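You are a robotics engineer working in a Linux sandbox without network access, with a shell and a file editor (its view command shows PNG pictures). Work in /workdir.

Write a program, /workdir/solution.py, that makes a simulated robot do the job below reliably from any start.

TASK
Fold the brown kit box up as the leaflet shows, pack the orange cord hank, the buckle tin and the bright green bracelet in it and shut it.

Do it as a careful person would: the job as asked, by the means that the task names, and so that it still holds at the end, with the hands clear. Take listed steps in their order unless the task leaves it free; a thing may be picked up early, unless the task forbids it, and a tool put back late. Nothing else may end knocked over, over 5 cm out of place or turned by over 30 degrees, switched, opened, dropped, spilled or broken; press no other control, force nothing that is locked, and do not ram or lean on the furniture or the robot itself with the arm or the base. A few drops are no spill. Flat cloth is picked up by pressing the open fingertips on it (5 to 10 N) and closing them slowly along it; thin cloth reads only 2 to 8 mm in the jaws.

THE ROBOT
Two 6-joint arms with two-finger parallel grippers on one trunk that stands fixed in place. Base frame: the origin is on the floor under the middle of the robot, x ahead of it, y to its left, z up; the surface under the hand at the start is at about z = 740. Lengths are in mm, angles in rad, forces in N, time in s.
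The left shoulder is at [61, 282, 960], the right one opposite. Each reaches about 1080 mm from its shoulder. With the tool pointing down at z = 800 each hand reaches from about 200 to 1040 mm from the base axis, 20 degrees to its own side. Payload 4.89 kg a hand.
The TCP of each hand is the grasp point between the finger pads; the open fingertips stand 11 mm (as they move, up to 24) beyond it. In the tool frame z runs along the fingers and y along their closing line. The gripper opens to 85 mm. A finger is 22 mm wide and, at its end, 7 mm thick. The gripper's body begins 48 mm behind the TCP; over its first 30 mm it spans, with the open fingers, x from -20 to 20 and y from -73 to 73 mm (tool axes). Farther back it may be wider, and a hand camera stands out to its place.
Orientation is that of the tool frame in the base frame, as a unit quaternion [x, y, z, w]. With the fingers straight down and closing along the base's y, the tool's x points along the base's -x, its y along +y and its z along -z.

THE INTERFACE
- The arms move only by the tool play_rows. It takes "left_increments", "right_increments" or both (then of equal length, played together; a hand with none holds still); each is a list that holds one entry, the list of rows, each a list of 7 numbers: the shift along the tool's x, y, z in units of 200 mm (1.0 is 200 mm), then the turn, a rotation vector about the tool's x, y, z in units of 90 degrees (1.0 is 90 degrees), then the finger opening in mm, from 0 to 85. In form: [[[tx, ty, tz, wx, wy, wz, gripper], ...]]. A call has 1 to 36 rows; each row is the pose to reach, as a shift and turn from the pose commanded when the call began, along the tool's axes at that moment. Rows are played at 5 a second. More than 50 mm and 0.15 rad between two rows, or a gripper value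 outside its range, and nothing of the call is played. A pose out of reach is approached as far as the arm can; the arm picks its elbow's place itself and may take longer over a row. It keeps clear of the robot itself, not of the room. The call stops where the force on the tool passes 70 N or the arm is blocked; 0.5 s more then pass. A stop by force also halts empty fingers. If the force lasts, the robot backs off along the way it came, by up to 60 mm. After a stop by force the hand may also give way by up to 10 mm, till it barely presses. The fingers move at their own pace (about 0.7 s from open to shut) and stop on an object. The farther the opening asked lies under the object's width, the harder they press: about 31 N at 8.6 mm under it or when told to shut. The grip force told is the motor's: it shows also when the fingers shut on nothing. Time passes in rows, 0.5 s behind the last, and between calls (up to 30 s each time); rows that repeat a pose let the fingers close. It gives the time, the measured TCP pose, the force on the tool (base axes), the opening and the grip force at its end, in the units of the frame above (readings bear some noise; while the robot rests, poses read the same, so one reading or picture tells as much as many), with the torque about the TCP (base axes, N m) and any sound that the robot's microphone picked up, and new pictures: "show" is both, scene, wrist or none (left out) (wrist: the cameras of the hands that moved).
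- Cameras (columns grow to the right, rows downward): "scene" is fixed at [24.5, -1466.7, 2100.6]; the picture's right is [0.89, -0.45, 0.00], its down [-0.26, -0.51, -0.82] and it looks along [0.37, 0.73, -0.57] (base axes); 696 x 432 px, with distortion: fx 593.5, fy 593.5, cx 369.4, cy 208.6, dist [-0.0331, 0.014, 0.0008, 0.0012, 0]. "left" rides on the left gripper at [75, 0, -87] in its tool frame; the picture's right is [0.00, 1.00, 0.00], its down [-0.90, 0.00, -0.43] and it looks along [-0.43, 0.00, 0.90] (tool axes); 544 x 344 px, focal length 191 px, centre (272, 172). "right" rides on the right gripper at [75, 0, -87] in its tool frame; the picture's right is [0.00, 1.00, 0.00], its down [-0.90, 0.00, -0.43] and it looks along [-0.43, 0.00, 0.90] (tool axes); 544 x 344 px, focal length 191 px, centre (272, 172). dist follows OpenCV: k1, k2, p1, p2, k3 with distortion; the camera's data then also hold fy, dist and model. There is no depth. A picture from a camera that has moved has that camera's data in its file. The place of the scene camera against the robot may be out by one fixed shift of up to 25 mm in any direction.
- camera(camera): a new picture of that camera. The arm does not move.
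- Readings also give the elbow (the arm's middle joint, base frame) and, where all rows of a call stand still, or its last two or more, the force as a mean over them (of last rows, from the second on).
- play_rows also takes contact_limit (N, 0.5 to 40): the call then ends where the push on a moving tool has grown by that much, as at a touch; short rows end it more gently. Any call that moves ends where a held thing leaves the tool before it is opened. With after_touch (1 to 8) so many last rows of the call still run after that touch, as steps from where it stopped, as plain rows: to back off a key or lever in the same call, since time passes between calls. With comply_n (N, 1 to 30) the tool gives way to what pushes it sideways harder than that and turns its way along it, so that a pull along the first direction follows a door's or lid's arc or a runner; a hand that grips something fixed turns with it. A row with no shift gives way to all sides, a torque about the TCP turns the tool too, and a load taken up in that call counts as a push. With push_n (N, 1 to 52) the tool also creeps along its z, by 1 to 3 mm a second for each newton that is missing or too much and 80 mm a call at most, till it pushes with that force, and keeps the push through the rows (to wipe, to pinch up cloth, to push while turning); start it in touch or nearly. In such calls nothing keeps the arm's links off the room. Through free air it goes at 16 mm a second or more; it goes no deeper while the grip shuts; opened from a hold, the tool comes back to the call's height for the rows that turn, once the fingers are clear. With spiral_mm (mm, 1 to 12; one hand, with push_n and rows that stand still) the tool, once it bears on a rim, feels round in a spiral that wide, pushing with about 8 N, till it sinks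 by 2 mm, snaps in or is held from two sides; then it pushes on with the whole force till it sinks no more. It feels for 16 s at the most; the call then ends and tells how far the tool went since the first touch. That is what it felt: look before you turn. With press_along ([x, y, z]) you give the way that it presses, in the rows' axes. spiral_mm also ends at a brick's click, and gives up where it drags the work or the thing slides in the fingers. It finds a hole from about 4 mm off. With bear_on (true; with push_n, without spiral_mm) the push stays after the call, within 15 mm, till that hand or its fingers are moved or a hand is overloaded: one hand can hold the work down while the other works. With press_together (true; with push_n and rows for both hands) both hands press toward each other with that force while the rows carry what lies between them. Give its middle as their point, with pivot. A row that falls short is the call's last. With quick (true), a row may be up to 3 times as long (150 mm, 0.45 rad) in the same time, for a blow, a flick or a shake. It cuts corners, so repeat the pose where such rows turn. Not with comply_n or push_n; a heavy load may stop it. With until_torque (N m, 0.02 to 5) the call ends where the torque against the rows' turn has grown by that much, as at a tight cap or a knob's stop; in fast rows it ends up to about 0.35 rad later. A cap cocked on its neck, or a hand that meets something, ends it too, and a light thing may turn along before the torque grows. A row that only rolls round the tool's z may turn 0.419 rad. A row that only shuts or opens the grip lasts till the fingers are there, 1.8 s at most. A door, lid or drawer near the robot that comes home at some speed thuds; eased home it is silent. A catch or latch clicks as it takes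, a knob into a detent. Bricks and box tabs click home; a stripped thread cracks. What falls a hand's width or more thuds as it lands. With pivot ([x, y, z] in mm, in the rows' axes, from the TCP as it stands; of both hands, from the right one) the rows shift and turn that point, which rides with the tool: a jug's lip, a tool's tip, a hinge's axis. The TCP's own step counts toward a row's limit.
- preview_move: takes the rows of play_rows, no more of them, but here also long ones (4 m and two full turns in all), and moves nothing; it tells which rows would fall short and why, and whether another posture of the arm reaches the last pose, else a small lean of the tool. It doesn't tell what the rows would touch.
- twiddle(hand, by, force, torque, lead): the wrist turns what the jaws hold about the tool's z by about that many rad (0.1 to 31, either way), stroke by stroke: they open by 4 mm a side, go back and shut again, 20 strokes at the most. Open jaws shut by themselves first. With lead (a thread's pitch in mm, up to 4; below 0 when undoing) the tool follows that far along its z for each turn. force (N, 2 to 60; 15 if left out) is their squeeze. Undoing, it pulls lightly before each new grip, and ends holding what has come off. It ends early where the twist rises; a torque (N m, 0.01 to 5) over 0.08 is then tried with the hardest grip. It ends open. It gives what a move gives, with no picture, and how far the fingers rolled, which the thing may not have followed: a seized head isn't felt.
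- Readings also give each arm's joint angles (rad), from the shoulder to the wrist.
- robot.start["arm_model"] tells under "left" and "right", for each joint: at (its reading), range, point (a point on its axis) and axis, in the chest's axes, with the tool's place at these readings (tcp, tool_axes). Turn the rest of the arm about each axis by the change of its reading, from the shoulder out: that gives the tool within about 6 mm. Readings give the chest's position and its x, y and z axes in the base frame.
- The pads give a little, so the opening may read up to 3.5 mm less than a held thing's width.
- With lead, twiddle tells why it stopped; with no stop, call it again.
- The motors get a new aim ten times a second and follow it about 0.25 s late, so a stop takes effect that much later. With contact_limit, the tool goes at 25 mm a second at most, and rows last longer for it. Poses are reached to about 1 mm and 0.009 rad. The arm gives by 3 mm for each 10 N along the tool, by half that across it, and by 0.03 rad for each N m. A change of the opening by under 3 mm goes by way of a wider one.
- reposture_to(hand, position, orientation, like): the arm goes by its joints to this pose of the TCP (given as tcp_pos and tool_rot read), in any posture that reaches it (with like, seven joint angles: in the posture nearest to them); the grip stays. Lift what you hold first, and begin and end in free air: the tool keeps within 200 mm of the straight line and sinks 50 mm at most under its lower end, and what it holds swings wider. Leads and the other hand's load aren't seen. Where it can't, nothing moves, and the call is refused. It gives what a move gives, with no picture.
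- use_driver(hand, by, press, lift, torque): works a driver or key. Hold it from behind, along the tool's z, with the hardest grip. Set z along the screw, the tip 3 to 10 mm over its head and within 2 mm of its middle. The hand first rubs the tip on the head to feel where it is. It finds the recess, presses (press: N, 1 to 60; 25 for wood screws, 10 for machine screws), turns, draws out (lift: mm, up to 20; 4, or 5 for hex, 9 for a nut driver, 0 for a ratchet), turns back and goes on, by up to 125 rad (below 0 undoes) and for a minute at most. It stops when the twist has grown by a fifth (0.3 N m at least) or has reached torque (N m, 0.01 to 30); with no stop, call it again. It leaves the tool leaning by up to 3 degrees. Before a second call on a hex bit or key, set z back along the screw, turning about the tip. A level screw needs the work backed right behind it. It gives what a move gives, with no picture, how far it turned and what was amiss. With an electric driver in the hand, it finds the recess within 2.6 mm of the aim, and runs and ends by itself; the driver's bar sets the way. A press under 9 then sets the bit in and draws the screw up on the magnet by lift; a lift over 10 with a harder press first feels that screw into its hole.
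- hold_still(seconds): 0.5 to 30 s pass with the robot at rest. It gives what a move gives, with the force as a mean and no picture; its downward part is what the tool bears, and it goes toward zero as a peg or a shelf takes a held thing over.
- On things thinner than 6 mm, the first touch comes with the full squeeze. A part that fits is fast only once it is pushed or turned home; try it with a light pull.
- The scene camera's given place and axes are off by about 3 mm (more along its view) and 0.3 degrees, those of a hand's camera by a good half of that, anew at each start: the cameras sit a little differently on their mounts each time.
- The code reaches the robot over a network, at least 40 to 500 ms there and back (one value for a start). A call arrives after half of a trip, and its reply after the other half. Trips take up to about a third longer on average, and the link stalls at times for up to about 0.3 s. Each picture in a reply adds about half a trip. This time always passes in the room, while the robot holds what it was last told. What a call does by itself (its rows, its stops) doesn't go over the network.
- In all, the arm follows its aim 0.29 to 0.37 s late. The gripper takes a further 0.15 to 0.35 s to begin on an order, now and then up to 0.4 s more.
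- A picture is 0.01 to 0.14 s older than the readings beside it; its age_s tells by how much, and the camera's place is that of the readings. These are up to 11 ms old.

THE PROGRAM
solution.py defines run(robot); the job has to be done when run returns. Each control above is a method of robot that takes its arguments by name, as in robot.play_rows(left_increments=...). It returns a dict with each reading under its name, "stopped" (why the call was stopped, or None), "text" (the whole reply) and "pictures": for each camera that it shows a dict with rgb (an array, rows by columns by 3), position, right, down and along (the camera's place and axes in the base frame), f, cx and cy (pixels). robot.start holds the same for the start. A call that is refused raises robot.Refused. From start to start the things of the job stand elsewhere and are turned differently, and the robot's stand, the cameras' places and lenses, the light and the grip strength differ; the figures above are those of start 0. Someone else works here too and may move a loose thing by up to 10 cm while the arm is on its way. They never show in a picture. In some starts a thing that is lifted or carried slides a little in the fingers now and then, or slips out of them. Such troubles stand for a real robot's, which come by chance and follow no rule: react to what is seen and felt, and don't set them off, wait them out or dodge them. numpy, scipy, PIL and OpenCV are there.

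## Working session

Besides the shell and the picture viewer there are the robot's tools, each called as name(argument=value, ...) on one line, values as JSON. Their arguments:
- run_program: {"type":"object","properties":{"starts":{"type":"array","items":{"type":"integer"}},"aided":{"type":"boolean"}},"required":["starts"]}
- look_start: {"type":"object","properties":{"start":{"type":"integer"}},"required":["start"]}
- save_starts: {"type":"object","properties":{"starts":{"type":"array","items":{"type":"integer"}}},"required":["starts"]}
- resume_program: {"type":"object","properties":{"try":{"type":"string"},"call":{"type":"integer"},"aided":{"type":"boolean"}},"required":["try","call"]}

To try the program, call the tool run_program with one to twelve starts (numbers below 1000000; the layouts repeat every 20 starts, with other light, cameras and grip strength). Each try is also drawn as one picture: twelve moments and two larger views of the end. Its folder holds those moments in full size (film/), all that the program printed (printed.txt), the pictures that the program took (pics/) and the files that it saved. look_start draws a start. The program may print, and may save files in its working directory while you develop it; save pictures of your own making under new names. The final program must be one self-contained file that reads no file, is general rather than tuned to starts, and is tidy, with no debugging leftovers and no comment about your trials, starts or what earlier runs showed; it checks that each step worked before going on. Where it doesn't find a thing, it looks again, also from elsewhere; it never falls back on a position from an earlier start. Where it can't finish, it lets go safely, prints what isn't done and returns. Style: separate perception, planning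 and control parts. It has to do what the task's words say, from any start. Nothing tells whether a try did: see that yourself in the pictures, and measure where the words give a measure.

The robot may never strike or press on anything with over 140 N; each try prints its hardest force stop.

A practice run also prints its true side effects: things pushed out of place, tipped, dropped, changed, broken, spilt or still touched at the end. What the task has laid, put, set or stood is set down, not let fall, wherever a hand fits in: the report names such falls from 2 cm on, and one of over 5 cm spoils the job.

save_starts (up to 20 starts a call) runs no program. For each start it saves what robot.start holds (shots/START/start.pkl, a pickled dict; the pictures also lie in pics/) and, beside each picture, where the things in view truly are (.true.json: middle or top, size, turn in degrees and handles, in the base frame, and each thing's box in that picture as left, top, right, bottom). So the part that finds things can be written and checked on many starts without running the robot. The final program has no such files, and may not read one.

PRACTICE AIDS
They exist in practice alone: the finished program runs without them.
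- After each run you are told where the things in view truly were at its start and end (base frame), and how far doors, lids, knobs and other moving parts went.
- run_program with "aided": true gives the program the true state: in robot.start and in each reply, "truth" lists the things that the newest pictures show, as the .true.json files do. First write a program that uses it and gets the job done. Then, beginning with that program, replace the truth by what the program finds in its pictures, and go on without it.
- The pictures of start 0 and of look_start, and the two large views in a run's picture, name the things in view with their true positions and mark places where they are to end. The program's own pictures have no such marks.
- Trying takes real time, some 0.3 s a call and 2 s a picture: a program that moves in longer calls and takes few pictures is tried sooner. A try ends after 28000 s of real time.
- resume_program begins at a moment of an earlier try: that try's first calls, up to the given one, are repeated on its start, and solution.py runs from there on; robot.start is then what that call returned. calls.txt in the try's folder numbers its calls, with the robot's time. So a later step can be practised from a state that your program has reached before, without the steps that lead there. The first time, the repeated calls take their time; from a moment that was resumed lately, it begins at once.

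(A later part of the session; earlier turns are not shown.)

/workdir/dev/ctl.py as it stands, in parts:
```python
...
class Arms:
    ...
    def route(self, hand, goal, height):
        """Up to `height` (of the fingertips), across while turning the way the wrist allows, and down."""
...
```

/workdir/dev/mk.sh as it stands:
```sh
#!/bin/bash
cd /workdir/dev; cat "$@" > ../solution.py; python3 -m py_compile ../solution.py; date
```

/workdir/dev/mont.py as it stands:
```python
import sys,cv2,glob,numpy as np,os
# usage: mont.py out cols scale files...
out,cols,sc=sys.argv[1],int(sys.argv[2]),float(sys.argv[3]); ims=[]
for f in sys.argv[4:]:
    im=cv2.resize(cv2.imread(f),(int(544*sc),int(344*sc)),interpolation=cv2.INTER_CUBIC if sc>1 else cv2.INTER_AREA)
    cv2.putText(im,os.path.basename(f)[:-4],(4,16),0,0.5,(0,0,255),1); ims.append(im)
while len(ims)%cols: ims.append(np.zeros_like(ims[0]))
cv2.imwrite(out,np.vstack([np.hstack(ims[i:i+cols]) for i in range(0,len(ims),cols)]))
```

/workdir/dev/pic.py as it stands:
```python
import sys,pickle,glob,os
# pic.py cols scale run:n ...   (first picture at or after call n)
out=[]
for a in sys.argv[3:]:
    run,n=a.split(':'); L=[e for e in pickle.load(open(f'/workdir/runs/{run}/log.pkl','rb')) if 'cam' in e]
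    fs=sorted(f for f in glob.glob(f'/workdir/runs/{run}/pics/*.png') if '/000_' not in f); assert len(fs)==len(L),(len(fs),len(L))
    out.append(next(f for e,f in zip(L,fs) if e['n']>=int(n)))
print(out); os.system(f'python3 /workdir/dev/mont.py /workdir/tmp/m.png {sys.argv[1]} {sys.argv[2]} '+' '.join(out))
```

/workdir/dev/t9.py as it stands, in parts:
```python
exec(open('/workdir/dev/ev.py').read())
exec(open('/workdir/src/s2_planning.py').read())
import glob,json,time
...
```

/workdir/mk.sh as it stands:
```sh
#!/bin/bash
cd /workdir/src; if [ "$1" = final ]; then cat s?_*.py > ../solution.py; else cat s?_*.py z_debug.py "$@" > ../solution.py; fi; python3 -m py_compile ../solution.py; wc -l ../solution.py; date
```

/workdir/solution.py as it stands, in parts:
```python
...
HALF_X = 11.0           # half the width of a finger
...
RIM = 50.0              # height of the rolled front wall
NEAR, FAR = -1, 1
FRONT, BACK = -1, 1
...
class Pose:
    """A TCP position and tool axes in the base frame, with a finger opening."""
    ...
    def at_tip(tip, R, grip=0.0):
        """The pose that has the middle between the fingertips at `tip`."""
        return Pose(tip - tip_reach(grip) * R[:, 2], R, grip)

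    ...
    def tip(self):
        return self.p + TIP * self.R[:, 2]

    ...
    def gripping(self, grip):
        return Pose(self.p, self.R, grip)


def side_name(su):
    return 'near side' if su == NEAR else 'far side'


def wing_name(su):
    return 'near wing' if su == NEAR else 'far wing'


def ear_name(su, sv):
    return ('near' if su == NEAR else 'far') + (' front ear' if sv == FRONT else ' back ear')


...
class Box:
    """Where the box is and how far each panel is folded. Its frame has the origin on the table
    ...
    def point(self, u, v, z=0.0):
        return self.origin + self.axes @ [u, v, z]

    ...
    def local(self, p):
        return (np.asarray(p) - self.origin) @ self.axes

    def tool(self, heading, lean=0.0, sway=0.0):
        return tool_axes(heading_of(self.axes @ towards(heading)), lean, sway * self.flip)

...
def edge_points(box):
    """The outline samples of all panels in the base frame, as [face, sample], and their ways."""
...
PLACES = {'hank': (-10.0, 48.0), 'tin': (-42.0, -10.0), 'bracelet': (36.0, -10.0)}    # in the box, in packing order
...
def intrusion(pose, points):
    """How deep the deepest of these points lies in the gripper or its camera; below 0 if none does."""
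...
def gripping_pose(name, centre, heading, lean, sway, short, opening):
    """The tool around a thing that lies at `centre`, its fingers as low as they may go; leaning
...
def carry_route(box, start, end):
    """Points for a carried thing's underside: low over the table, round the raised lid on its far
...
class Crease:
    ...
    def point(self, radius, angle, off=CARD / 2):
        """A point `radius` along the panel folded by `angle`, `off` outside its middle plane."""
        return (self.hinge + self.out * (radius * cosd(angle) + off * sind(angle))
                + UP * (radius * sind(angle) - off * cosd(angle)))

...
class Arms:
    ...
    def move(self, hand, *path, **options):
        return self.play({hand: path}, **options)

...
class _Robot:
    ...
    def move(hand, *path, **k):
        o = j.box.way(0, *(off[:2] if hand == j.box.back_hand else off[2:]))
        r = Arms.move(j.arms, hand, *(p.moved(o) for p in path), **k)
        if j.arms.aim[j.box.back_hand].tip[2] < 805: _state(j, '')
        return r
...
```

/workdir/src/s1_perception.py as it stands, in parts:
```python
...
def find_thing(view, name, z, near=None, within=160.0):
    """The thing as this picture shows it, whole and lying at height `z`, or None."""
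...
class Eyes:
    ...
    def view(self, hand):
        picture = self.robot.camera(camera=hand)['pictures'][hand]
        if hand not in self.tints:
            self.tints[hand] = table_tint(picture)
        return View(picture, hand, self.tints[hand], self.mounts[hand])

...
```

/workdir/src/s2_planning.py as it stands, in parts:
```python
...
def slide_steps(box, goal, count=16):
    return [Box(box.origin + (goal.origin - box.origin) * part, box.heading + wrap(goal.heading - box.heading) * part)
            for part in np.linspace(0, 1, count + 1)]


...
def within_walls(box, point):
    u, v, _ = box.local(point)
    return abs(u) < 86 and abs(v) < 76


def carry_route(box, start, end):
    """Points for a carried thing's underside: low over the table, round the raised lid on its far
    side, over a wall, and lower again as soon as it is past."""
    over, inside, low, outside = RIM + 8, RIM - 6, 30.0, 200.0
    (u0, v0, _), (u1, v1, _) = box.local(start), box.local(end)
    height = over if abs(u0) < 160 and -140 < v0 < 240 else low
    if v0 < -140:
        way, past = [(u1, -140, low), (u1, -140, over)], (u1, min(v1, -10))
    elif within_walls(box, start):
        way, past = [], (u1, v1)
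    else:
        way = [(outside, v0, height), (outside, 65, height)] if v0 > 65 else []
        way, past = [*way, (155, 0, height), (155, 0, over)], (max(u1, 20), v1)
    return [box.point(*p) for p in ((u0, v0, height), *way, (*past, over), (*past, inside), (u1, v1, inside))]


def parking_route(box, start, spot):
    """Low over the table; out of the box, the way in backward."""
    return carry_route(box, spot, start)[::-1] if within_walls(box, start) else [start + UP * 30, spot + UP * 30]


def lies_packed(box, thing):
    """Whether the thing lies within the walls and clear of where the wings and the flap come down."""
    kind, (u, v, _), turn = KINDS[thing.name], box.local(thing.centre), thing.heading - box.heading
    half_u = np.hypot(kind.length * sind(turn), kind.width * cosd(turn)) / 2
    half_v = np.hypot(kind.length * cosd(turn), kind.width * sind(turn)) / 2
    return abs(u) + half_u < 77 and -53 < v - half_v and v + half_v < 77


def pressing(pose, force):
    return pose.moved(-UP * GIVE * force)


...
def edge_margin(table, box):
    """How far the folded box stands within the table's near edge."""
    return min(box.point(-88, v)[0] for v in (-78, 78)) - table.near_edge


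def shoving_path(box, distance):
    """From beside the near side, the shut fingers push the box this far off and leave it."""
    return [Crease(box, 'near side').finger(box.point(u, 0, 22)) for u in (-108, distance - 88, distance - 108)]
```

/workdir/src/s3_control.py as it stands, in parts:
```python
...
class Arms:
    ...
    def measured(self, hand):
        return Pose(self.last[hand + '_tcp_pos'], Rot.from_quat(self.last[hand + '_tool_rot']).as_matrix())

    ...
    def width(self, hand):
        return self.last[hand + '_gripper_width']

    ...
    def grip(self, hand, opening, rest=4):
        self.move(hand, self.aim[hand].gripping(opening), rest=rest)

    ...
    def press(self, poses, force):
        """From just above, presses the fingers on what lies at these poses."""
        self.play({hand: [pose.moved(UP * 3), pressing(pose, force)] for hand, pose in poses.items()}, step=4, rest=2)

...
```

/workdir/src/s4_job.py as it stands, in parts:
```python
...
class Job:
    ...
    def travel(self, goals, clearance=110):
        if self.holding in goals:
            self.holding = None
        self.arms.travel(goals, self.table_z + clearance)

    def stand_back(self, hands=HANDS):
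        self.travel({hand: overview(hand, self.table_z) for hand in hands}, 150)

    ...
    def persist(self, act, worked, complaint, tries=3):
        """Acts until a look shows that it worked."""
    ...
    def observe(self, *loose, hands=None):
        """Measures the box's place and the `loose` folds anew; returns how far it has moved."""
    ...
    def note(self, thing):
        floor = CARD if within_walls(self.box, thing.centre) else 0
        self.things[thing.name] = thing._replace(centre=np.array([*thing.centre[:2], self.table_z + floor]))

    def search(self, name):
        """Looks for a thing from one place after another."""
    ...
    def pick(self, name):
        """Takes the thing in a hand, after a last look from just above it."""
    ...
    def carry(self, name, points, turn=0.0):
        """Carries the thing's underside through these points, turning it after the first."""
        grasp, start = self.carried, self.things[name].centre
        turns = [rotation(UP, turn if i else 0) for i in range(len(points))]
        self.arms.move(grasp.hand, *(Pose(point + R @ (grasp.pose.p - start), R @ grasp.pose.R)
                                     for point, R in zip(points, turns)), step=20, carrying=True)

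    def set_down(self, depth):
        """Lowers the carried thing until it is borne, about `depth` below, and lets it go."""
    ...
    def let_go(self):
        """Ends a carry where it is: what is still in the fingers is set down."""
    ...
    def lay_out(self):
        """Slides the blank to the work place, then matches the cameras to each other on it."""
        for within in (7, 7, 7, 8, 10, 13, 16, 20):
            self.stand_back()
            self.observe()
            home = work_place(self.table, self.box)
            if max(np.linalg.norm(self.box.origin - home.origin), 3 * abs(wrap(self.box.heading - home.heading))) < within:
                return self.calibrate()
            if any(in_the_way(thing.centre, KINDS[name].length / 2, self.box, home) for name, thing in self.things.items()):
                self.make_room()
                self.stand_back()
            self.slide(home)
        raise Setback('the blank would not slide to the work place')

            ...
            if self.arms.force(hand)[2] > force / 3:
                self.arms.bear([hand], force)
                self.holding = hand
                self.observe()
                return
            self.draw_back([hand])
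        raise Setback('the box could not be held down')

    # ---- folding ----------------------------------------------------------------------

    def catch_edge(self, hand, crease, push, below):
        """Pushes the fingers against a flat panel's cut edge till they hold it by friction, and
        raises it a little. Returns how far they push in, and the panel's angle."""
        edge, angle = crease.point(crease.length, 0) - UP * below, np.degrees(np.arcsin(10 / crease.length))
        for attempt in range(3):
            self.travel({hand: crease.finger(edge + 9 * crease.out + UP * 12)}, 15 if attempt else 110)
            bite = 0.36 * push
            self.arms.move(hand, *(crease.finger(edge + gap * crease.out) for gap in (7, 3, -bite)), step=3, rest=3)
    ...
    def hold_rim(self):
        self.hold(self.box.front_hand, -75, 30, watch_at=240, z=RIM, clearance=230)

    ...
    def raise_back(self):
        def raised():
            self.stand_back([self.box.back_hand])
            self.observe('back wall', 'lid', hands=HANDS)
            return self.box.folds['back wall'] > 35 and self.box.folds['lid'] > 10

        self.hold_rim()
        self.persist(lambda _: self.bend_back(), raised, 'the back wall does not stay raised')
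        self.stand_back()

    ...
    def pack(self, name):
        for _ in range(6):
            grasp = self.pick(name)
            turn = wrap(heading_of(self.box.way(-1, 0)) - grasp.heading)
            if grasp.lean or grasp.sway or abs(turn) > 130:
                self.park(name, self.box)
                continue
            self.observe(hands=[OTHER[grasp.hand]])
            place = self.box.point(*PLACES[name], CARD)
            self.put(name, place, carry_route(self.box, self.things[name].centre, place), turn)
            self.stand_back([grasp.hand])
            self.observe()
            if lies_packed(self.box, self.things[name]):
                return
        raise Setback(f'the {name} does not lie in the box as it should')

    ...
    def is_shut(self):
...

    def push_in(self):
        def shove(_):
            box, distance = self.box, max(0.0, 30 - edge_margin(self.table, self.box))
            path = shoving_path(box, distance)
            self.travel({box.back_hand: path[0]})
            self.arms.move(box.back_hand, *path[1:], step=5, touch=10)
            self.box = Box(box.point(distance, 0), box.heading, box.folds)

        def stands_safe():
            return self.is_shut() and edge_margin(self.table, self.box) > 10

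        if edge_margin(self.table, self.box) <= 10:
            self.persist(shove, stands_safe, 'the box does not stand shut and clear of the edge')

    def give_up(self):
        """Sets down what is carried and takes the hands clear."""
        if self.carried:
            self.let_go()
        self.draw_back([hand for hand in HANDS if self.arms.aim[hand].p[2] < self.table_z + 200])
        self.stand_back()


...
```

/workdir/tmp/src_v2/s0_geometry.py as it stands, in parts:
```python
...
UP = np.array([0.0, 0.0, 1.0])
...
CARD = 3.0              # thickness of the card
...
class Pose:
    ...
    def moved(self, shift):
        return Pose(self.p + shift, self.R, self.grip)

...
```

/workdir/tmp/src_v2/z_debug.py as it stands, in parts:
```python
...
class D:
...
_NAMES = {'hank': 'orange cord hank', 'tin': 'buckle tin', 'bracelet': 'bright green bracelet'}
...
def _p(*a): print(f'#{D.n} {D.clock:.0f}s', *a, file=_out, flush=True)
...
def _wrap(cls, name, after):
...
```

```bash
cd /workdir && python3 - <<'P'
import re,glob,os,numpy as np
for f in sorted(glob.glob('runs/*/dbg.txt')):
    run=f.split('/')[1]; prev=None; calib=False; out=[]
    for l in open(f):
        w=l.split()
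        if len(w)<3: continue
        if w[2]=='calib': calib=True; prev=None
        if w[2]=='felt': prev=None
        if w[2]=='box':
            m=re.search(r'\[\s*(\S+)\s+(\S+?)\s*\] (\S+) q(\S+)',l)
            if not m: continue
            p=np.array([float(m.group(1)),float(m.group(2))]); q=float(m.group(4))
            if q<0.55: continue
            if prev is not None and np.linalg.norm(p-prev)>15: out.append(f"{w[0]} {'C' if calib else 'pre'} jump{np.round(p-prev)}")
            prev=p
        if w[2]=='!!' and w[3] in('carry','set_down'): out.append(f'{w[0]} slip')
    if out: print(run,'; '.join(out))
P
```

```text
037_start1 #360 C jump[ -0. -20.]
038_start17 #243 slip; #314 slip
044_start6 #302 slip
044_start8 #235 slip
047_start15 #365 C jump[ 0. 18.]; #389 C jump[ -6. 120.]
048_start22 #229 C jump[ -0. -22.]; #262 C jump[-1. 30.]; #271 C jump[  1. -29.]
048_start39 #13 slip; #233 C jump[ -1. -22.]; #260 C jump[ 4. 39.]
052_start57 #13 slip
053_start57 #32 slip
056_start113 #301 slip
056_start118 #280 slip
057_start49 #344 slip
060_start51 #19 slip
061_start106 #295 slip
061_start108 #268 slip
061_start109 #263 slip
061_start111 #249 slip
062_start1 #313 slip
066_start1 #31 slip; #307 slip
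066_start8 #264 C jump[-79.  16.]; #291 slip
```

```bash
cd /workdir && cat > src/x_carry.py <<'P'


def _wander(j):
    for name in ('hank', 'tin', 'bracelet'):
        for rep in range(2):
            g = j.pick(name); hand = g.hand; c = j.things[name].centre; first = None; s = ''
            try:
                for k in range(8):
                    j.carry(name, [c + [0, 0, 30 + 25 * (k % 2)], c + [-20, 0, 40], c + [0, 20, 30], c + [0, 0, 30 + 25 * (k % 2)]] if k else [c + [0, 0, 0.5]])
                    j.robot.camera(camera=hand); t = D.now.get(_NAMES[name]); m = j.arms.measured(hand)
                    if t:
                        rel = (np.array(t['centre']) - m.p) @ m.R
                        first = rel if first is None else first
                        d = rel - first
                        s += f" {np.round(d)}t{t['tilt']}w{j.arms.width(hand):.0f}" if np.abs(d).max() > 1.2 or t['tilt'] > 2 else ' .'
                    else: s += ' ?'
                j.set_down(55)
            except Stopped:
                s += ' SLIP'; j.let_go()
            print(name, np.round(g[3:]), s)
            j.arms.grip(hand, 85)
            seen = find_thing(j.eyes.view(hand), name, j.table_z, near=c)
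            j.note(seen) if seen else j.search(name)
Job.steps = lambda j: [('a', j.survey), ('b', lambda: _wander(j))]
P
./mk.sh x_carry.py
```

```text
1794 ../solution.py
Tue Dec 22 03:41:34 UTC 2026
```

run_program(starts=[8,1,17,6], aided=true)

```text
start 8: the program ran to its end; ended at 235 s after 160 calls; force stops 0; side effects: none; picture: runs/067_start8/film.png
truly, at the start (base frame, mm): brown kit box middle [780.0, 58.0, 741.0], turned 11.0 degrees; orange cord hank middle [885.0, 441.0, 750.0], turned 74.0 degrees; brown kit box inside top [779.0, 59.0, 743.0], turned 11.0 degrees; buckle tin middle [790.0, -182.0, 749.0], turned -62.0 degrees; bright green bracelet middle [781.0, -310.0, 749.0], turned -130.0 degrees; brown kit box left lid wing middle [645.0, 234.0, 741.0], turned to 0.0 degrees (shut 90.0, open 0.0); brown kit box lid flap middle [726.0, 338.0, 741.0], turned to 0.0 degrees (shut 90.0, open 0.0); brown kit box left front ear middle [691.0, -63.0, 741.0], turned to -0.0 degrees (shut 90.0, open 0.0); brown kit box left back ear middle [653.0, 135.0, 741.0], turned to 0.0 degrees (shut 90.0, open 0.0); brown kit box lid middle [743.0, 250.0, 741.0], turned to 0.0 degrees (shut 90.0, open 0.0); brown kit box back wall middle [761.0, 156.0, 741.0], turned to -0.0 degrees (shut 90.0, open 0.0); brown kit box inner wall middle [809.0, -93.0, 741.0], turned to 0.0 degrees (shut 90.0, open 0.0); brown kit box left side middle [672.0, 37.0, 741.0], turned to 0.0 degrees (shut 90.0, open 0.0); brown kit box wall top middle [804.0, -67.0, 741.0], turned to -0.0 degrees (shut 90.0, open 0.0); brown kit box right lid wing middle [841.0, 271.0, 741.0], turned to 0.0 degrees (shut 90.0, open 0.0); brown kit box front wall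 middle [799.0, -41.0, 741.0], turned to -0.0 degrees (shut 90.0, open 0.0)
truly, at the end (base frame, mm): brown kit box middle [780.0, 59.0, 742.0], turned 11.0 degrees; orange cord hank middle [883.0, 441.0, 750.0], turned 75.0 degrees; buckle tin middle [801.0, -140.0, 749.0], turned -54.0 degrees; bright green bracelet middle [780.0, -311.0, 749.0], turned -137.0 degrees; brown kit box inner wall middle [808.0, -91.0, 742.0], turned to 0.0 degrees (shut 90.0, open 0.0); brown kit box wall top middle [803.0, -65.0, 742.0], turned to 0.0 degrees (shut 90.0, open 0.0); brown kit box left front ear middle [691.0, -62.0, 742.0], turned to -0.0 degrees (shut 90.0, open 0.0); brown kit box front wall middle [798.0, -39.0, 742.0], turned to -0.0 degrees (shut 90.0, open 0.0); brown kit box right front ear middle [907.0, -21.0, 742.0], turned to -0.0 degrees (shut 90.0, open 0.0); brown kit box right side middle [888.0, 80.0, 742.0], turned to -0.0 degrees (shut 90.0, open 0.0); leaflet middle [1112.0, 0.0, 873.0], turned -82.0 degrees
truly, parts that move: brown kit box left lid wing turns from 90 (shut) to 0 (open) degrees: 0 at the start, 0 to 0 on the way, 0 at the end; brown kit box lid flap turns from 90 (shut) to 0 (open) degrees: 0 at the start, 0 to 0 on the way, 0 at the end; brown kit box left front ear turns from 90 (shut) to 0 (open) degrees: -0 at the start, -0 to -0 on the way, -0 at the end; brown kit box left back ear turns from 90 (shut) to 0 (open) degrees: 0 at the start, 0 to 0 on the way, 0 at the end; brown kit box lid turns from 90 (shut) to 0 (open) degrees: 0 at the start, 0 to 0 on the way, 0 at the end; brown kit box back wall turns from 90 (shut) to 0 (open) degrees: -0 at the start, -0 to -0 on the way, -0 at the end; brown kit box inner wall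 turns from 90 (shut) to 0 (open) degrees: 0 at the start, 0 to 0 on the way, 0 at the end; brown kit box left side turns from 90 (shut) to 0 (open) degrees: 0 at the start, 0 to 0 on the way, -0 at the end
hank [0 0 0]  . . . . . . . .
hank [0 0 0]  . . . . . . . .
tin [0 0 0]  . SLIP
tin [0 0 0]  . . . . . . . .
bracelet [0 0 0]  . . . . . . . .
bracelet [0 0 0]  . . . . . SLIP
The box is folded, packed and shut.

start 1: the program ran to its end; ended at 244 s after 175 calls; force stops 0; side effects: none; picture: runs/067_start1/film.png
truly, at the start (base frame, mm): brown kit box middle [751.0, 109.0, 741.0], turned -156.0 degrees; orange cord hank middle [881.0, 345.0, 750.0], turned 69.0 degrees; brown kit box inside top [752.0, 108.0, 743.0], turned -156.0 degrees; buckle tin middle [665.0, -174.0, 749.0], turned -18.0 degrees; bright green bracelet middle [827.0, -306.0, 749.0], turned 65.0 degrees; brown kit box right lid wing middle [740.0, -113.0, 741.0], turned to 0.0 degrees (shut 90.0, open 0.0); brown kit box inner wall middle [688.0, 250.0, 741.0], turned to 0.0 degrees (shut 90.0, open 0.0); brown kit box wall top middle [699.0, 225.0, 741.0], turned to -0.0 degrees (shut 90.0, open 0.0); brown kit box right front ear middle [609.0, 158.0, 741.0], turned to -0.0 degrees (shut 90.0, open 0.0); brown kit box front wall middle [710.0, 201.0, 741.0], turned to -0.0 degrees (shut 90.0, open 0.0); brown kit box right back ear middle [691.0, -27.0, 741.0], turned to 0.0 degrees (shut 90.0, open 0.0); brown kit box lid flap middle [867.0, -152.0, 741.0], turned to 0.0 degrees (shut 90.0, open 0.0); brown kit box lid middle [830.0, -69.0, 741.0], turned to 0.0 degrees (shut 90.0, open 0.0); brown kit box right side middle [650.0, 64.0, 741.0],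 turned to 0.0 degrees (shut 90.0, open 0.0); brown kit box left front ear middle [810.0, 247.0, 741.0], turned to -0.0 degrees (shut 90.0, open 0.0); brown kit box back wall middle [792.0, 18.0, 741.0], turned to -0.0 degrees (shut 90.0, open 0.0)
truly, at the end (base frame, mm): brown kit box middle [751.0, 109.0, 741.0], turned -156.0 degrees; orange cord hank middle [879.0, 346.0, 750.0], turned 70.0 degrees; brown kit box inside top [752.0, 108.0, 743.0], turned -156.0 degrees; bright green bracelet middle [826.0, -308.0, 749.0], turned 63.0 degrees; brown kit box lid flap middle [867.0, -152.0, 741.0], turned to 0.0 degrees (shut 90.0, open 0.0); brown kit box right lid wing middle [740.0, -113.0, 741.0], turned to 0.0 degrees (shut 90.0, open 0.0); brown kit box lid middle [830.0, -69.0, 741.0], turned to 0.0 degrees (shut 90.0, open 0.0); brown kit box left lid wing middle [923.0, -31.0, 741.0], turned to 0.0 degrees (shut 90.0, open 0.0); brown kit box left back ear middle [892.0, 63.0, 741.0], turned to 0.0 degrees (shut 90.0, open 0.0); brown kit box right side middle [650.0, 64.0, 741.0], turned to 0.0 degrees (shut 90.0, open 0.0)
truly, parts that move: brown kit box right lid wing turns from 90 (shut) to 0 (open) degrees: 0 at the start, 0 to 0 on the way, 0 at the end; brown kit box inner wall turns from 90 (shut) to 0 (open) degrees: 0 at the start, 0 to 0 on the way, 0 at the end; brown kit box wall top turns from 90 (shut) to 0 (open) degrees: -0 at the start, -0 to -0 on the way, -0 at the end; brown kit box right front ear turns from 90 (shut) to 0 (open) degrees: -0 at the start, -0 to -0 on the way, -0 at the end; brown kit box front wall turns from 90 (shut) to 0 (open) degrees: -0 at the start, -0 to -0 on the way, -0 at the end; brown kit box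 right back ear turns from 90 (shut) to 0 (open) degrees: 0 at the start, 0 to 0 on the way, 0 at the end; brown kit box lid flap turns from 90 (shut) to 0 (open) degrees: 0 at the start, 0 to 0 on the way, 0 at the end; brown kit box lid turns from 90 (shut) to 0 (open) degrees: 0 at the start, 0 to 0 on the way, 0 at the end
hank [0 0 0]  . . . . . . . .
hank [0 0 0]  . . . . . . . .
tin [0 0 0]  . . . . . . . .
tin [0 0 0]  . . . . SLIP
bracelet [0 0 0]  . . . . [-0. -1.  0.]t0w67 . . .
bracelet [0 0 0]  . . . . . . . .
The box is folded, packed and shut.

start 17: the program ran to its end; ended at 329 s after 174 calls; force stops 0; side effects: none; picture: runs/067_start17/film.png
truly, at the start (base frame, mm): brown kit box middle [820.0, 1.0, 741.0], turned -7.0 degrees; orange cord hank middle [912.0, 544.0, 750.0], turned 27.0 degrees; brown kit box inside top [820.0, 3.0, 743.0], turned -7.0 degrees; buckle tin middle [858.0, -270.0, 749.0], turned 108.0 degrees; bright green bracelet middle [1042.0, -85.0, 749.0], turned 7.0 degrees; brown kit box inner wall middle [800.0, -151.0, 741.0], turned to 0.0 degrees (shut 90.0, open 0.0); brown kit box left front ear middle [697.0, -86.0, 741.0], turned to -0.0 degrees (shut 90.0, open 0.0); brown kit box wall top middle [803.0, -125.0, 741.0], turned to -0.0 degrees (shut 90.0, open 0.0); brown kit box left lid wing middle [745.0, 211.0, 741.0], turned to 0.0 degrees (shut 90.0, open 0.0); brown kit box left back ear middle [723.0, 114.0, 741.0], turned to 0.0 degrees (shut 90.0, open 0.0); brown kit box front wall middle [807.0, -98.0, 741.0], turned to -0.0 degrees (shut 90.0, open 0.0); brown kit box lid middle [844.0, 195.0, 741.0], turned to 0.0 degrees (shut 90.0, open 0.0); brown kit box left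 side middle [710.0, 15.0, 741.0], turned to 0.0 degrees (shut 90.0, open 0.0); brown kit box lid flap middle [856.0, 285.0, 741.0], turned to 0.0 degrees (shut 90.0, open 0.0); brown kit box right front ear middle [916.0, -114.0, 741.0], turned to -0.0 degrees (shut 90.0, open 0.0); brown kit box back wall middle [832.0, 101.0, 741.0], turned to -0.0 degrees (shut 90.0, open 0.0)
truly, at the end (base frame, mm): brown kit box middle [820.0, 1.0, 741.0], turned -7.0 degrees; orange cord hank middle [912.0, 546.0, 750.0], turned 28.0 degrees; brown kit box inside top [820.0, 3.0, 743.0], turned -7.0 degrees; buckle tin middle [859.0, -276.0, 749.0], turned 110.0 degrees; bright green bracelet middle [1040.0, -82.0, 749.0], turned 0.0 degrees; brown kit box right side middle [929.0, -13.0, 741.0], turned to 0.0 degrees (shut 90.0, open 0.0); brown kit box right front ear middle [916.0, -114.0, 741.0], turned to -0.0 degrees (shut 90.0, open 0.0); brown kit box right back ear middle [941.0, 86.0, 741.0], turned to 0.0 degrees (shut 90.0, open 0.0); brown kit box front wall middle [807.0, -98.0, 741.0], turned to -0.0 degrees (shut 90.0, open 0.0); brown kit box wall top middle [803.0, -125.0, 741.0], turned to -0.0 degrees (shut 90.0, open 0.0); brown kit box inner wall middle [800.0, -151.0, 741.0], turned to 0.0 degrees (shut 90.0, open 0.0); brown kit box back wall middle [832.0, 101.0, 741.0], turned to -0.0 degrees (shut 90.0, open 0.0); leaflet middle [1106.0, 202.0, 873.0], turned -86.0 degrees; brown kit box right lid wing middle [944.0, 185.0, 741.0], turned to 0.0 degrees (shut 90.0, open 0.0); brown kit box lid middle [844.0, 195.0, 741.0], turned to 0.0 degrees (shut 90.0, open 0.0); brown kit box left side middle [710.0, 15.0, 741.0], turned to 0.0 degrees (shut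 90.0, open 0.0)
truly, parts that move: brown kit box inner wall turns from 90 (shut) to 0 (open) degrees: 0 at the start, 0 to 0 on the way, 0 at the end; brown kit box left front ear turns from 90 (shut) to 0 (open) degrees: -0 at the start, -0 to -0 on the way, -0 at the end; brown kit box wall top turns from 90 (shut) to 0 (open) degrees: -0 at the start, -0 to -0 on the way, -0 at the end; brown kit box left lid wing turns from 90 (shut) to 0 (open) degrees: 0 at the start, 0 to 0 on the way, 0 at the end; brown kit box left back ear turns from 90 (shut) to 0 (open) degrees: 0 at the start, 0 to 0 on the way, 0 at the end; brown kit box front wall turns from 90 (shut) to 0 (open) degrees: -0 at the start, -0 to -0 on the way, -0 at the end; brown kit box lid turns from 90 (shut) to 0 (open) degrees: 0 at the start, 0 to 0 on the way, 0 at the end; brown kit box left side turns from 90 (shut) to 0 (open) degrees: 0 at the start, 0 to 0 on the way, 0 at the end
hank [20  0  0]  . . . . . . . .
hank [20  0  0]  . . . . . . . .
tin [0 0 0]  . . . . . . . .
tin [0 0 0]  . . . . . . . .
bracelet [-40   0   0]  . . . . . . . .
bracelet [-40   0   0]  . SLIP
The box is folded, packed and shut.

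start 6: the program ran to its end; ended at 290 s after 189 calls; force stops 0; side effects: none; picture: runs/067_start6/film.png
truly, at the start (base frame, mm): brown kit box middle [831.0, 86.0, 741.0], turned 176.0 degrees; orange cord hank middle [970.0, 308.0, 750.0], turned -16.0 degrees; brown kit box inside top [831.0, 84.0, 743.0], turned 176.0 degrees; buckle tin middle [751.0, -286.0, 749.0], turned -148.0 degrees; bright green bracelet middle [924.0, -295.0, 749.0], turned 74.0 degrees; brown kit box right lid wing middle [716.0, -104.0, 741.0], turned to 0.0 degrees (shut 90.0, open 0.0); brown kit box right front ear middle [729.0, 196.0, 741.0], turned to -0.0 degrees (shut 90.0, open 0.0); brown kit box right side middle [721.0, 94.0, 741.0], turned to 0.0 degrees (shut 90.0, open 0.0); brown kit box lid flap middle [809.0, -199.0, 741.0], turned to 0.0 degrees (shut 90.0, open 0.0); brown kit box right back ear middle [714.0, -5.0, 741.0], turned to 0.0 degrees (shut 90.0, open 0.0); brown kit box lid middle [816.0, -109.0, 741.0], turned to 0.0 degrees (shut 90.0, open 0.0); brown kit box front wall middle [839.0, 186.0, 741.0], turned to -0.0 degrees (shut 90.0, open 0.0); brown kit box wall top middle [841.0, 212.0, 741.0], turned to -0.0 degrees (shut 90.0, open 0.0); brown kit box inner wall middle [843.0, 239.0, 741.0], turned to 0.0 degrees (shut 90.0, open 0.0)
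truly, at the end (base frame, mm): brown kit box middle [831.0, 86.0, 741.0], turned 176.0 degrees; orange cord hank middle [972.0, 310.0, 750.0], turned -15.0 degrees; brown kit box inside top [831.0, 84.0, 743.0], turned 176.0 degrees; buckle tin middle [752.0, -289.0, 749.0], turned -148.0 degrees; bright green bracelet middle [922.0, -302.0, 749.0], turned 72.0 degrees; brown kit box lid flap middle [809.0, -199.0, 741.0], turned to 0.0 degrees (shut 90.0, open 0.0); brown kit box left lid wing middle [916.0, -120.0, 741.0], turned to 0.0 degrees (shut 90.0, open 0.0); brown kit box lid middle [816.0, -109.0, 741.0], turned to 0.0 degrees (shut 90.0, open 0.0); brown kit box left back ear middle [933.0, -22.0, 741.0], turned to 0.0 degrees (shut 90.0, open 0.0); brown kit box right lid wing middle [716.0, -104.0, 741.0], turned to 0.0 degrees (shut 90.0, open 0.0); leaflet middle [1116.0, -60.0, 873.0], turned -100.0 degrees; brown kit box back wall middle [824.0, -14.0, 741.0], turned to -0.0 degrees (shut 90.0, open 0.0); brown kit box right back ear middle [714.0, -5.0, 741.0], turned to 0.0 degrees (shut 90.0, open 0.0); brown kit box left side middle [941.0, 77.0, 741.0], turned to 0.0 degrees (shut 90.0, open 0.0)
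truly, parts that move: brown kit box right lid wing turns from 90 (shut) to 0 (open) degrees: 0 at the start, 0 to 0 on the way, 0 at the end; brown kit box right front ear turns from 90 (shut) to 0 (open) degrees: -0 at the start, -0 to -0 on the way, -0 at the end; brown kit box right side turns from 90 (shut) to 0 (open) degrees: 0 at the start, 0 to 0 on the way, 0 at the end; brown kit box lid flap turns from 90 (shut) to 0 (open) degrees: 0 at the start, 0 to 0 on the way, 0 at the end; brown kit box right back ear turns from 90 (shut) to 0 (open) degrees: 0 at the start, 0 to 0 on the way, 0 at the end; brown kit box lid turns from 90 (shut) to 0 (open) degrees: 0 at the start, 0 to 0 on the way, 0 at the end; brown kit box front wall turns from 90 (shut) to 0 (open) degrees: -0 at the start, -0 to -0 on the way, -0 at the end; brown kit box wall top turns from 90 (shut) to 0 (open) degrees: -0 at the start, -0 to -0 on the way, -0 at the end
hank [10  0  0]  . . . . . . . .
hank [10  0  0]  . . . . . . . .
tin [0 0 0]  . . . . . . . .
tin [0 0 0]  . . . . . . . .
bracelet [0 0 0]  . . . . . . . .
bracelet [0 0 0]  . . . . . . . .
The box is folded, packed and shut.
```

```bash
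cd /workdir && ./mk.sh final >/dev/null && cp solution.py tmp/sol_now.py && cat > dev/clear.py <<'P'
import sys; sys.path.insert(0,'/workdir/tmp')
from sol_now import *
def mk(bw,lid):
    f={'front wall':90,'wall top':90,'inner wall':90,'back wall':bw,'lid':lid,'flap':60}
    for su in (NEAR,FAR):
        f[side_name(su)]=90; f[wing_name(su)]=94
        for sv in (FRONT,BACK): f[ear_name(su,sv)]=92
    return Box([678,0,740],90,f)
def worst(box,route,name,w):
    pts=edge_points(box)[0].reshape(-1,3); pts=pts[box.local(pts)[:,2]>52]
    res=[]
    for a,b in zip(route,route[1:]):
        for t in np.linspace(0,1,30):
            c=a+(b-a)*t; pose=gripping_pose(name,c,180,0,0,0,w).gripping(w)
            res.append((intrusion(pose,pts),*np.round(box.local(c))))
    return np.round(max(res),1)
for bw,lid in ((44,20),(46,22),(50,22),(52,26)):
    box=mk(bw,lid); start=np.array([885,440,740.]); end=box.point(*PLACES['hank'],3)
    new=carry_route(box,start,end)
    old=new[:-3]+[box.point(*PLACES['hank'],58),box.point(*PLACES['hank'],44)]
    print(bw,lid,'new',worst(box,new,'hank',29),'old',worst(box,old,'hank',29), 'down', worst(box,[new[-1],end],'hank',38))
P
python3 dev/clear.py; grep -h "bw:" runs/06[0-6]*/dbg.txt | sed 's/.*bw:/bw:/; s/|.*//' | sort | uniq -c | sort -k2 | head -40; python3 dev/pic.py 2 1.3 066_start8:276 066_start8:277 066_start8:285 066_start8:295
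```

```text
44 20 new [-6.2 34.  43.  58. ] old [-12.6  30.   36.   58. ] down [-20.9 -10.   48.   13. ]
46 22 new [ 0.8 39.  41.  58. ] old [-5.1 36.  35.  58. ] down [-14.4 -10.   48.   44. ]
50 22 new [10.1 48.  38.  58. ] old [ 3.6 47.  31.  58. ] down [ -0.5 -10.   48.   44. ]
52 26 new [19.5 57.  35.  58. ] old [ 18. -10.  48.  58.] down [ 18. -10.  48.  44.]
      1 bw:36 lid:31 
      1 bw:45 lid:23 
      1 bw:45 lid:24 
      5 bw:46 lid:22 
      3 bw:46 lid:23 
      3 bw:47 lid:20 
      1 bw:47 lid:21 
      6 bw:47 lid:22 
      1 bw:47 lid:24 
      1 bw:48 lid:20 
      1 bw:48 lid:21 
      3 bw:48 lid:22 
      1 bw:49 lid:19 
['/workdir/runs/066_start8/pics/326_left.png', '/workdir/runs/066_start8/pics/326_left.png', '/workdir/runs/066_start8/pics/334_right.png', '/workdir/runs/066_start8/pics/341_left.png']
```

View /workdir/tmp/m.png

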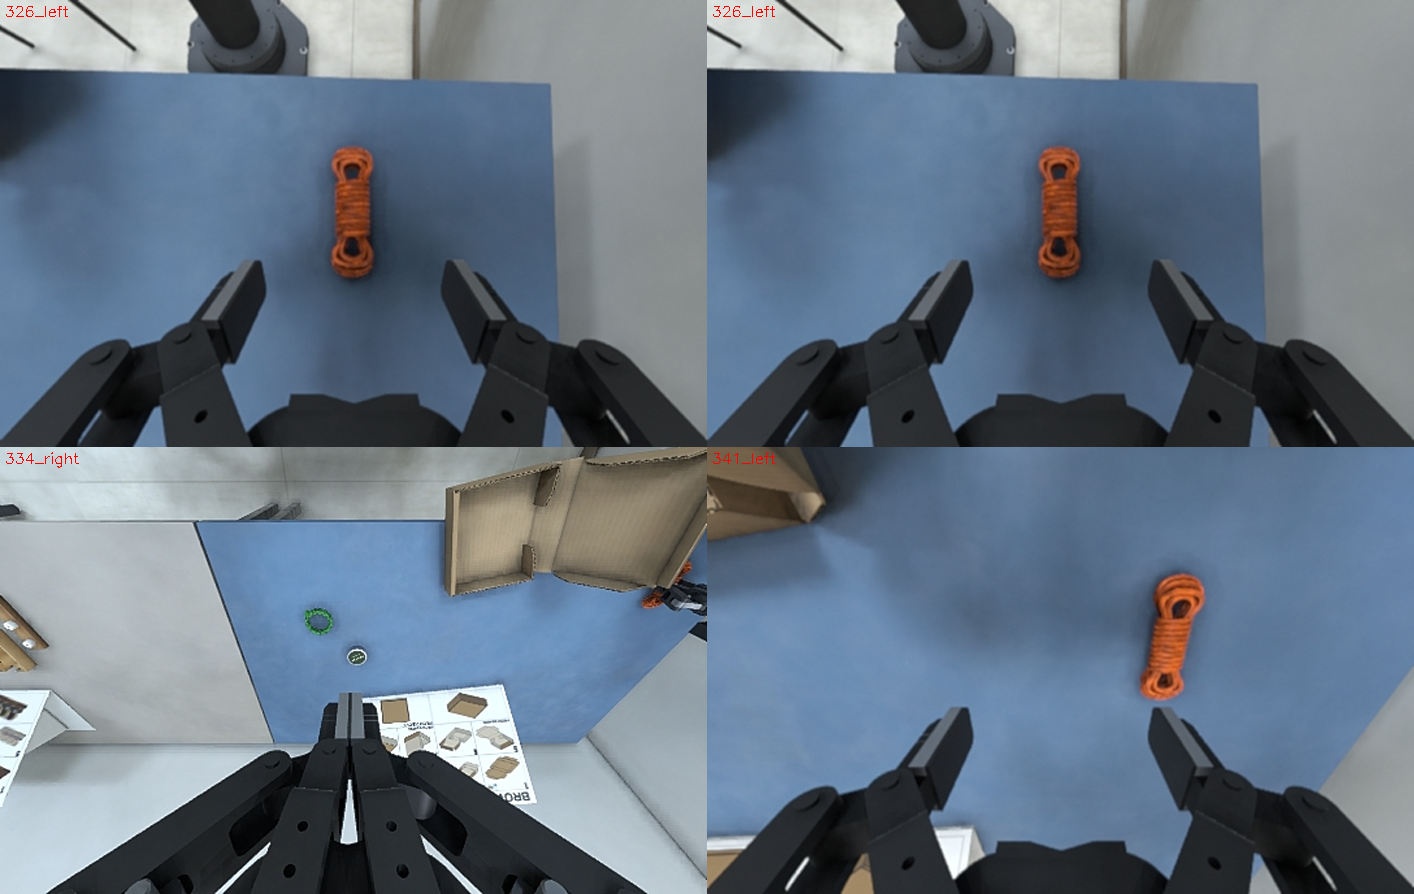

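```bash
cd /workdir && python3 - <<'P'
import re
p='src/s2_planning.py'; s=open(p).read()
old=s[s.index('def carry_route'):s.index('def parking_route')]
new='''def carry_route(box, start, end):
    """Points for a carried thing's underside: low over the table, round the raised lid on its far
    side, over a wall where the gripper clears the lid's wings, and lower again as soon as it is past."""
    over, inside, low, outside, lane = RIM + 8, RIM - 6, 30.0, 200.0, -10.0
    (u0, v0, _), (u1, v1, _) = box.local(start), box.local(end)
    height = over if abs(u0) < 160 and -140 < v0 < 240 else low
    if v0 < -140:
        way, past = [(u1, -140, low), (u1, -140, over)], (u1, lane)
    elif within_walls(box, start):
        way, past = [], (u1, v1)
    else:
        way = [(outside, v0, height), (outside, 65, height)] if v0 > 65 else []
        way, past = [*way, (155, lane, height), (155, lane, over)], (max(u1, 20), lane)
    return [box.point(*p) for p in ((u0, v0, height), *way, (*past, over), (*past, inside), (u1, v1, inside))]


'''
s=s.replace(old,new)
old=s[s.index('def shoving_path'):]
new='''def shoving_path(box, distance):
    """From beside the near side, the open fingers push the box this far off and leave it."""
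    R = box.tool(180, 25)
    return [Pose.at_tip(box.point(u, 15, 24) + HALF_X * R[:, 0], R, 85) for u in (-108, distance - 88, distance - 108)]


'''
s=s.replace(old,new); open(p,'w').write(s)
p='src/s4_job.py'; s=open(p).read()
old=s[s.index('    def push_in'):s.index('    def give_up')]
new='''    def push_in(self):
        def stands_safe():
            return self.is_shut() and edge_margin(self.table, self.box) > 10

        if edge_margin(self.table, self.box) <= 10:
            self.persist(lambda _: self.shove(30), stands_safe, 'the box does not stand shut and clear of the edge')

'''
s=s.replace(old,new)
old='''    # ---- folding ----------------------------------------------------------------------
'''
new='''    def shove(self, margin):
        """Pushes the folded box off till it stands this far within the table's edge."""
        box, distance = self.box, max(0.0, margin - edge_margin(self.table, self.box))
        path = shoving_path(box, distance)
        self.travel({box.back_hand: path[0]}, 230)
        self.arms.move(box.back_hand, *path[1:], step=5, touch=10)
        self.box = Box(box.point(distance, 0), box.heading, box.folds)

    def keep_on_table(self):
        """Pushes the box back if it has crept so far over the table's edge that it could tip."""
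        def steady():
            self.stand_back()
            self.observe()
            return edge_margin(self.table, self.box) > -38

        if edge_margin(self.table, self.box) <= -38:
            self.persist(lambda _: self.shove(-15), steady, "the box stands too far over the table's edge")

'''+old
s=s.replace(old,new)
old='''            self.observe()
            if lies_packed(self.box, self.things[name]):
                return
'''
new='''            self.observe()
            packed = lies_packed(self.box, self.things[name])
            self.keep_on_table()
            if packed:
                return
'''
assert old in s; s=s.replace(old,new)
open(p,'w').write(s)
P
grep -h "table " runs/06*/dbg.txt | awk '{print $4}' | sort | uniq -c | tr '\n' ' '; ./mk.sh final >/dev/null && cp solution.py tmp/sol_now.py && python3 dev/clear.py
```

```text
      6 576.0       8 578.0      10 580.0       1 582.0       4 622.0       4 624.0       3 626.0 44 20 new [-13.5 200.  207.   30. ] old [-13.5 200.  207.   30. ] down [-20.9 -10.   48.   13. ]
46 22 new [-13.1 197.   60.   30. ] old [-7.7 36.  32.  58. ] down [-14.4 -10.   48.   44. ]
50 22 new [ -0.5 -10.   48.   44. ] old [ 2. 41. 30. 58.] down [ -0.5 -10.   48.   44. ]
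52 26 new [ 18. -10.  48.  44.] old [ 18. -10.  48.  58.] down [ 18. -10.  48.  44.]
```

```bash
cd /workdir && python3 - <<'P'
p='src/s4_job.py'; s=open(p).read()
old='''            self.observe()
            packed = lies_packed(self.box, self.things[name])
            self.keep_on_table()
            if packed:
                return
'''
new='''            self.observe()
            if lies_packed(self.box, self.things[name]):
                return
'''
assert old in s; s=s.replace(old,new)
old='''        for _ in range(6):
            grasp = self.pick(name)
'''
new='''        for _ in range(6):
            self.keep_on_table()
            grasp = self.pick(name)
'''
assert old in s; s=s.replace(old,new)
old='''        self.hold_rim()
        box, move = self.box, self.arms.move
'''
new='''        self.keep_on_table()
        self.hold_rim()
        box, move = self.box, self.arms.move
'''
assert old in s; s=s.replace(old,new)
open(p,'w').write(s)
P
cat > src/x_drag.py <<'P'


def _drag(j, left, turn):
    b = j.box; hand = b.front_hand
    d = j.box.origin[0] - j.table.near_edge - left
    def fingers(b): return Pose.at_tip(b.point(0, -10, CARD), b.tool(180), 70)
    if turn == 0:
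        def fingers(b): return Pose.at_tip(b.point(0, -71, RIM), b.tool(90), 70)
    goal = Box(b.origin + [-d, 10, 0], b.heading + turn)
    j.travel({hand: fingers(b).moved(UP * 15)}, 230)
    j.arms.press({hand: fingers(b)}, 8)
    j.arms.move(hand, *(pressing(fingers(x), 8) for x in slide_steps(b, goal, 10)), rest=2)
    j.arms.move(hand, j.arms.aim[hand].moved(UP * 70))
    j.stand_back(); j.observe(); _p('-- dragged', edge_margin(j.table, j.box))
_steps = Job.steps
def _st(j):
    s = _steps(j); i = [n for n, _ in s].index('packing the tin')
    return s[:i] + [('drag', lambda: _drag(j, 35, 10 * j.box.flip))] + s[i:]
Job.steps = _st
_wrap(Job, 'shove', lambda j, r, m: _p('-- shoved', m))
P
./mk.sh x_drag.py
```

```text
1804 ../solution.py
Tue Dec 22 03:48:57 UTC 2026
```

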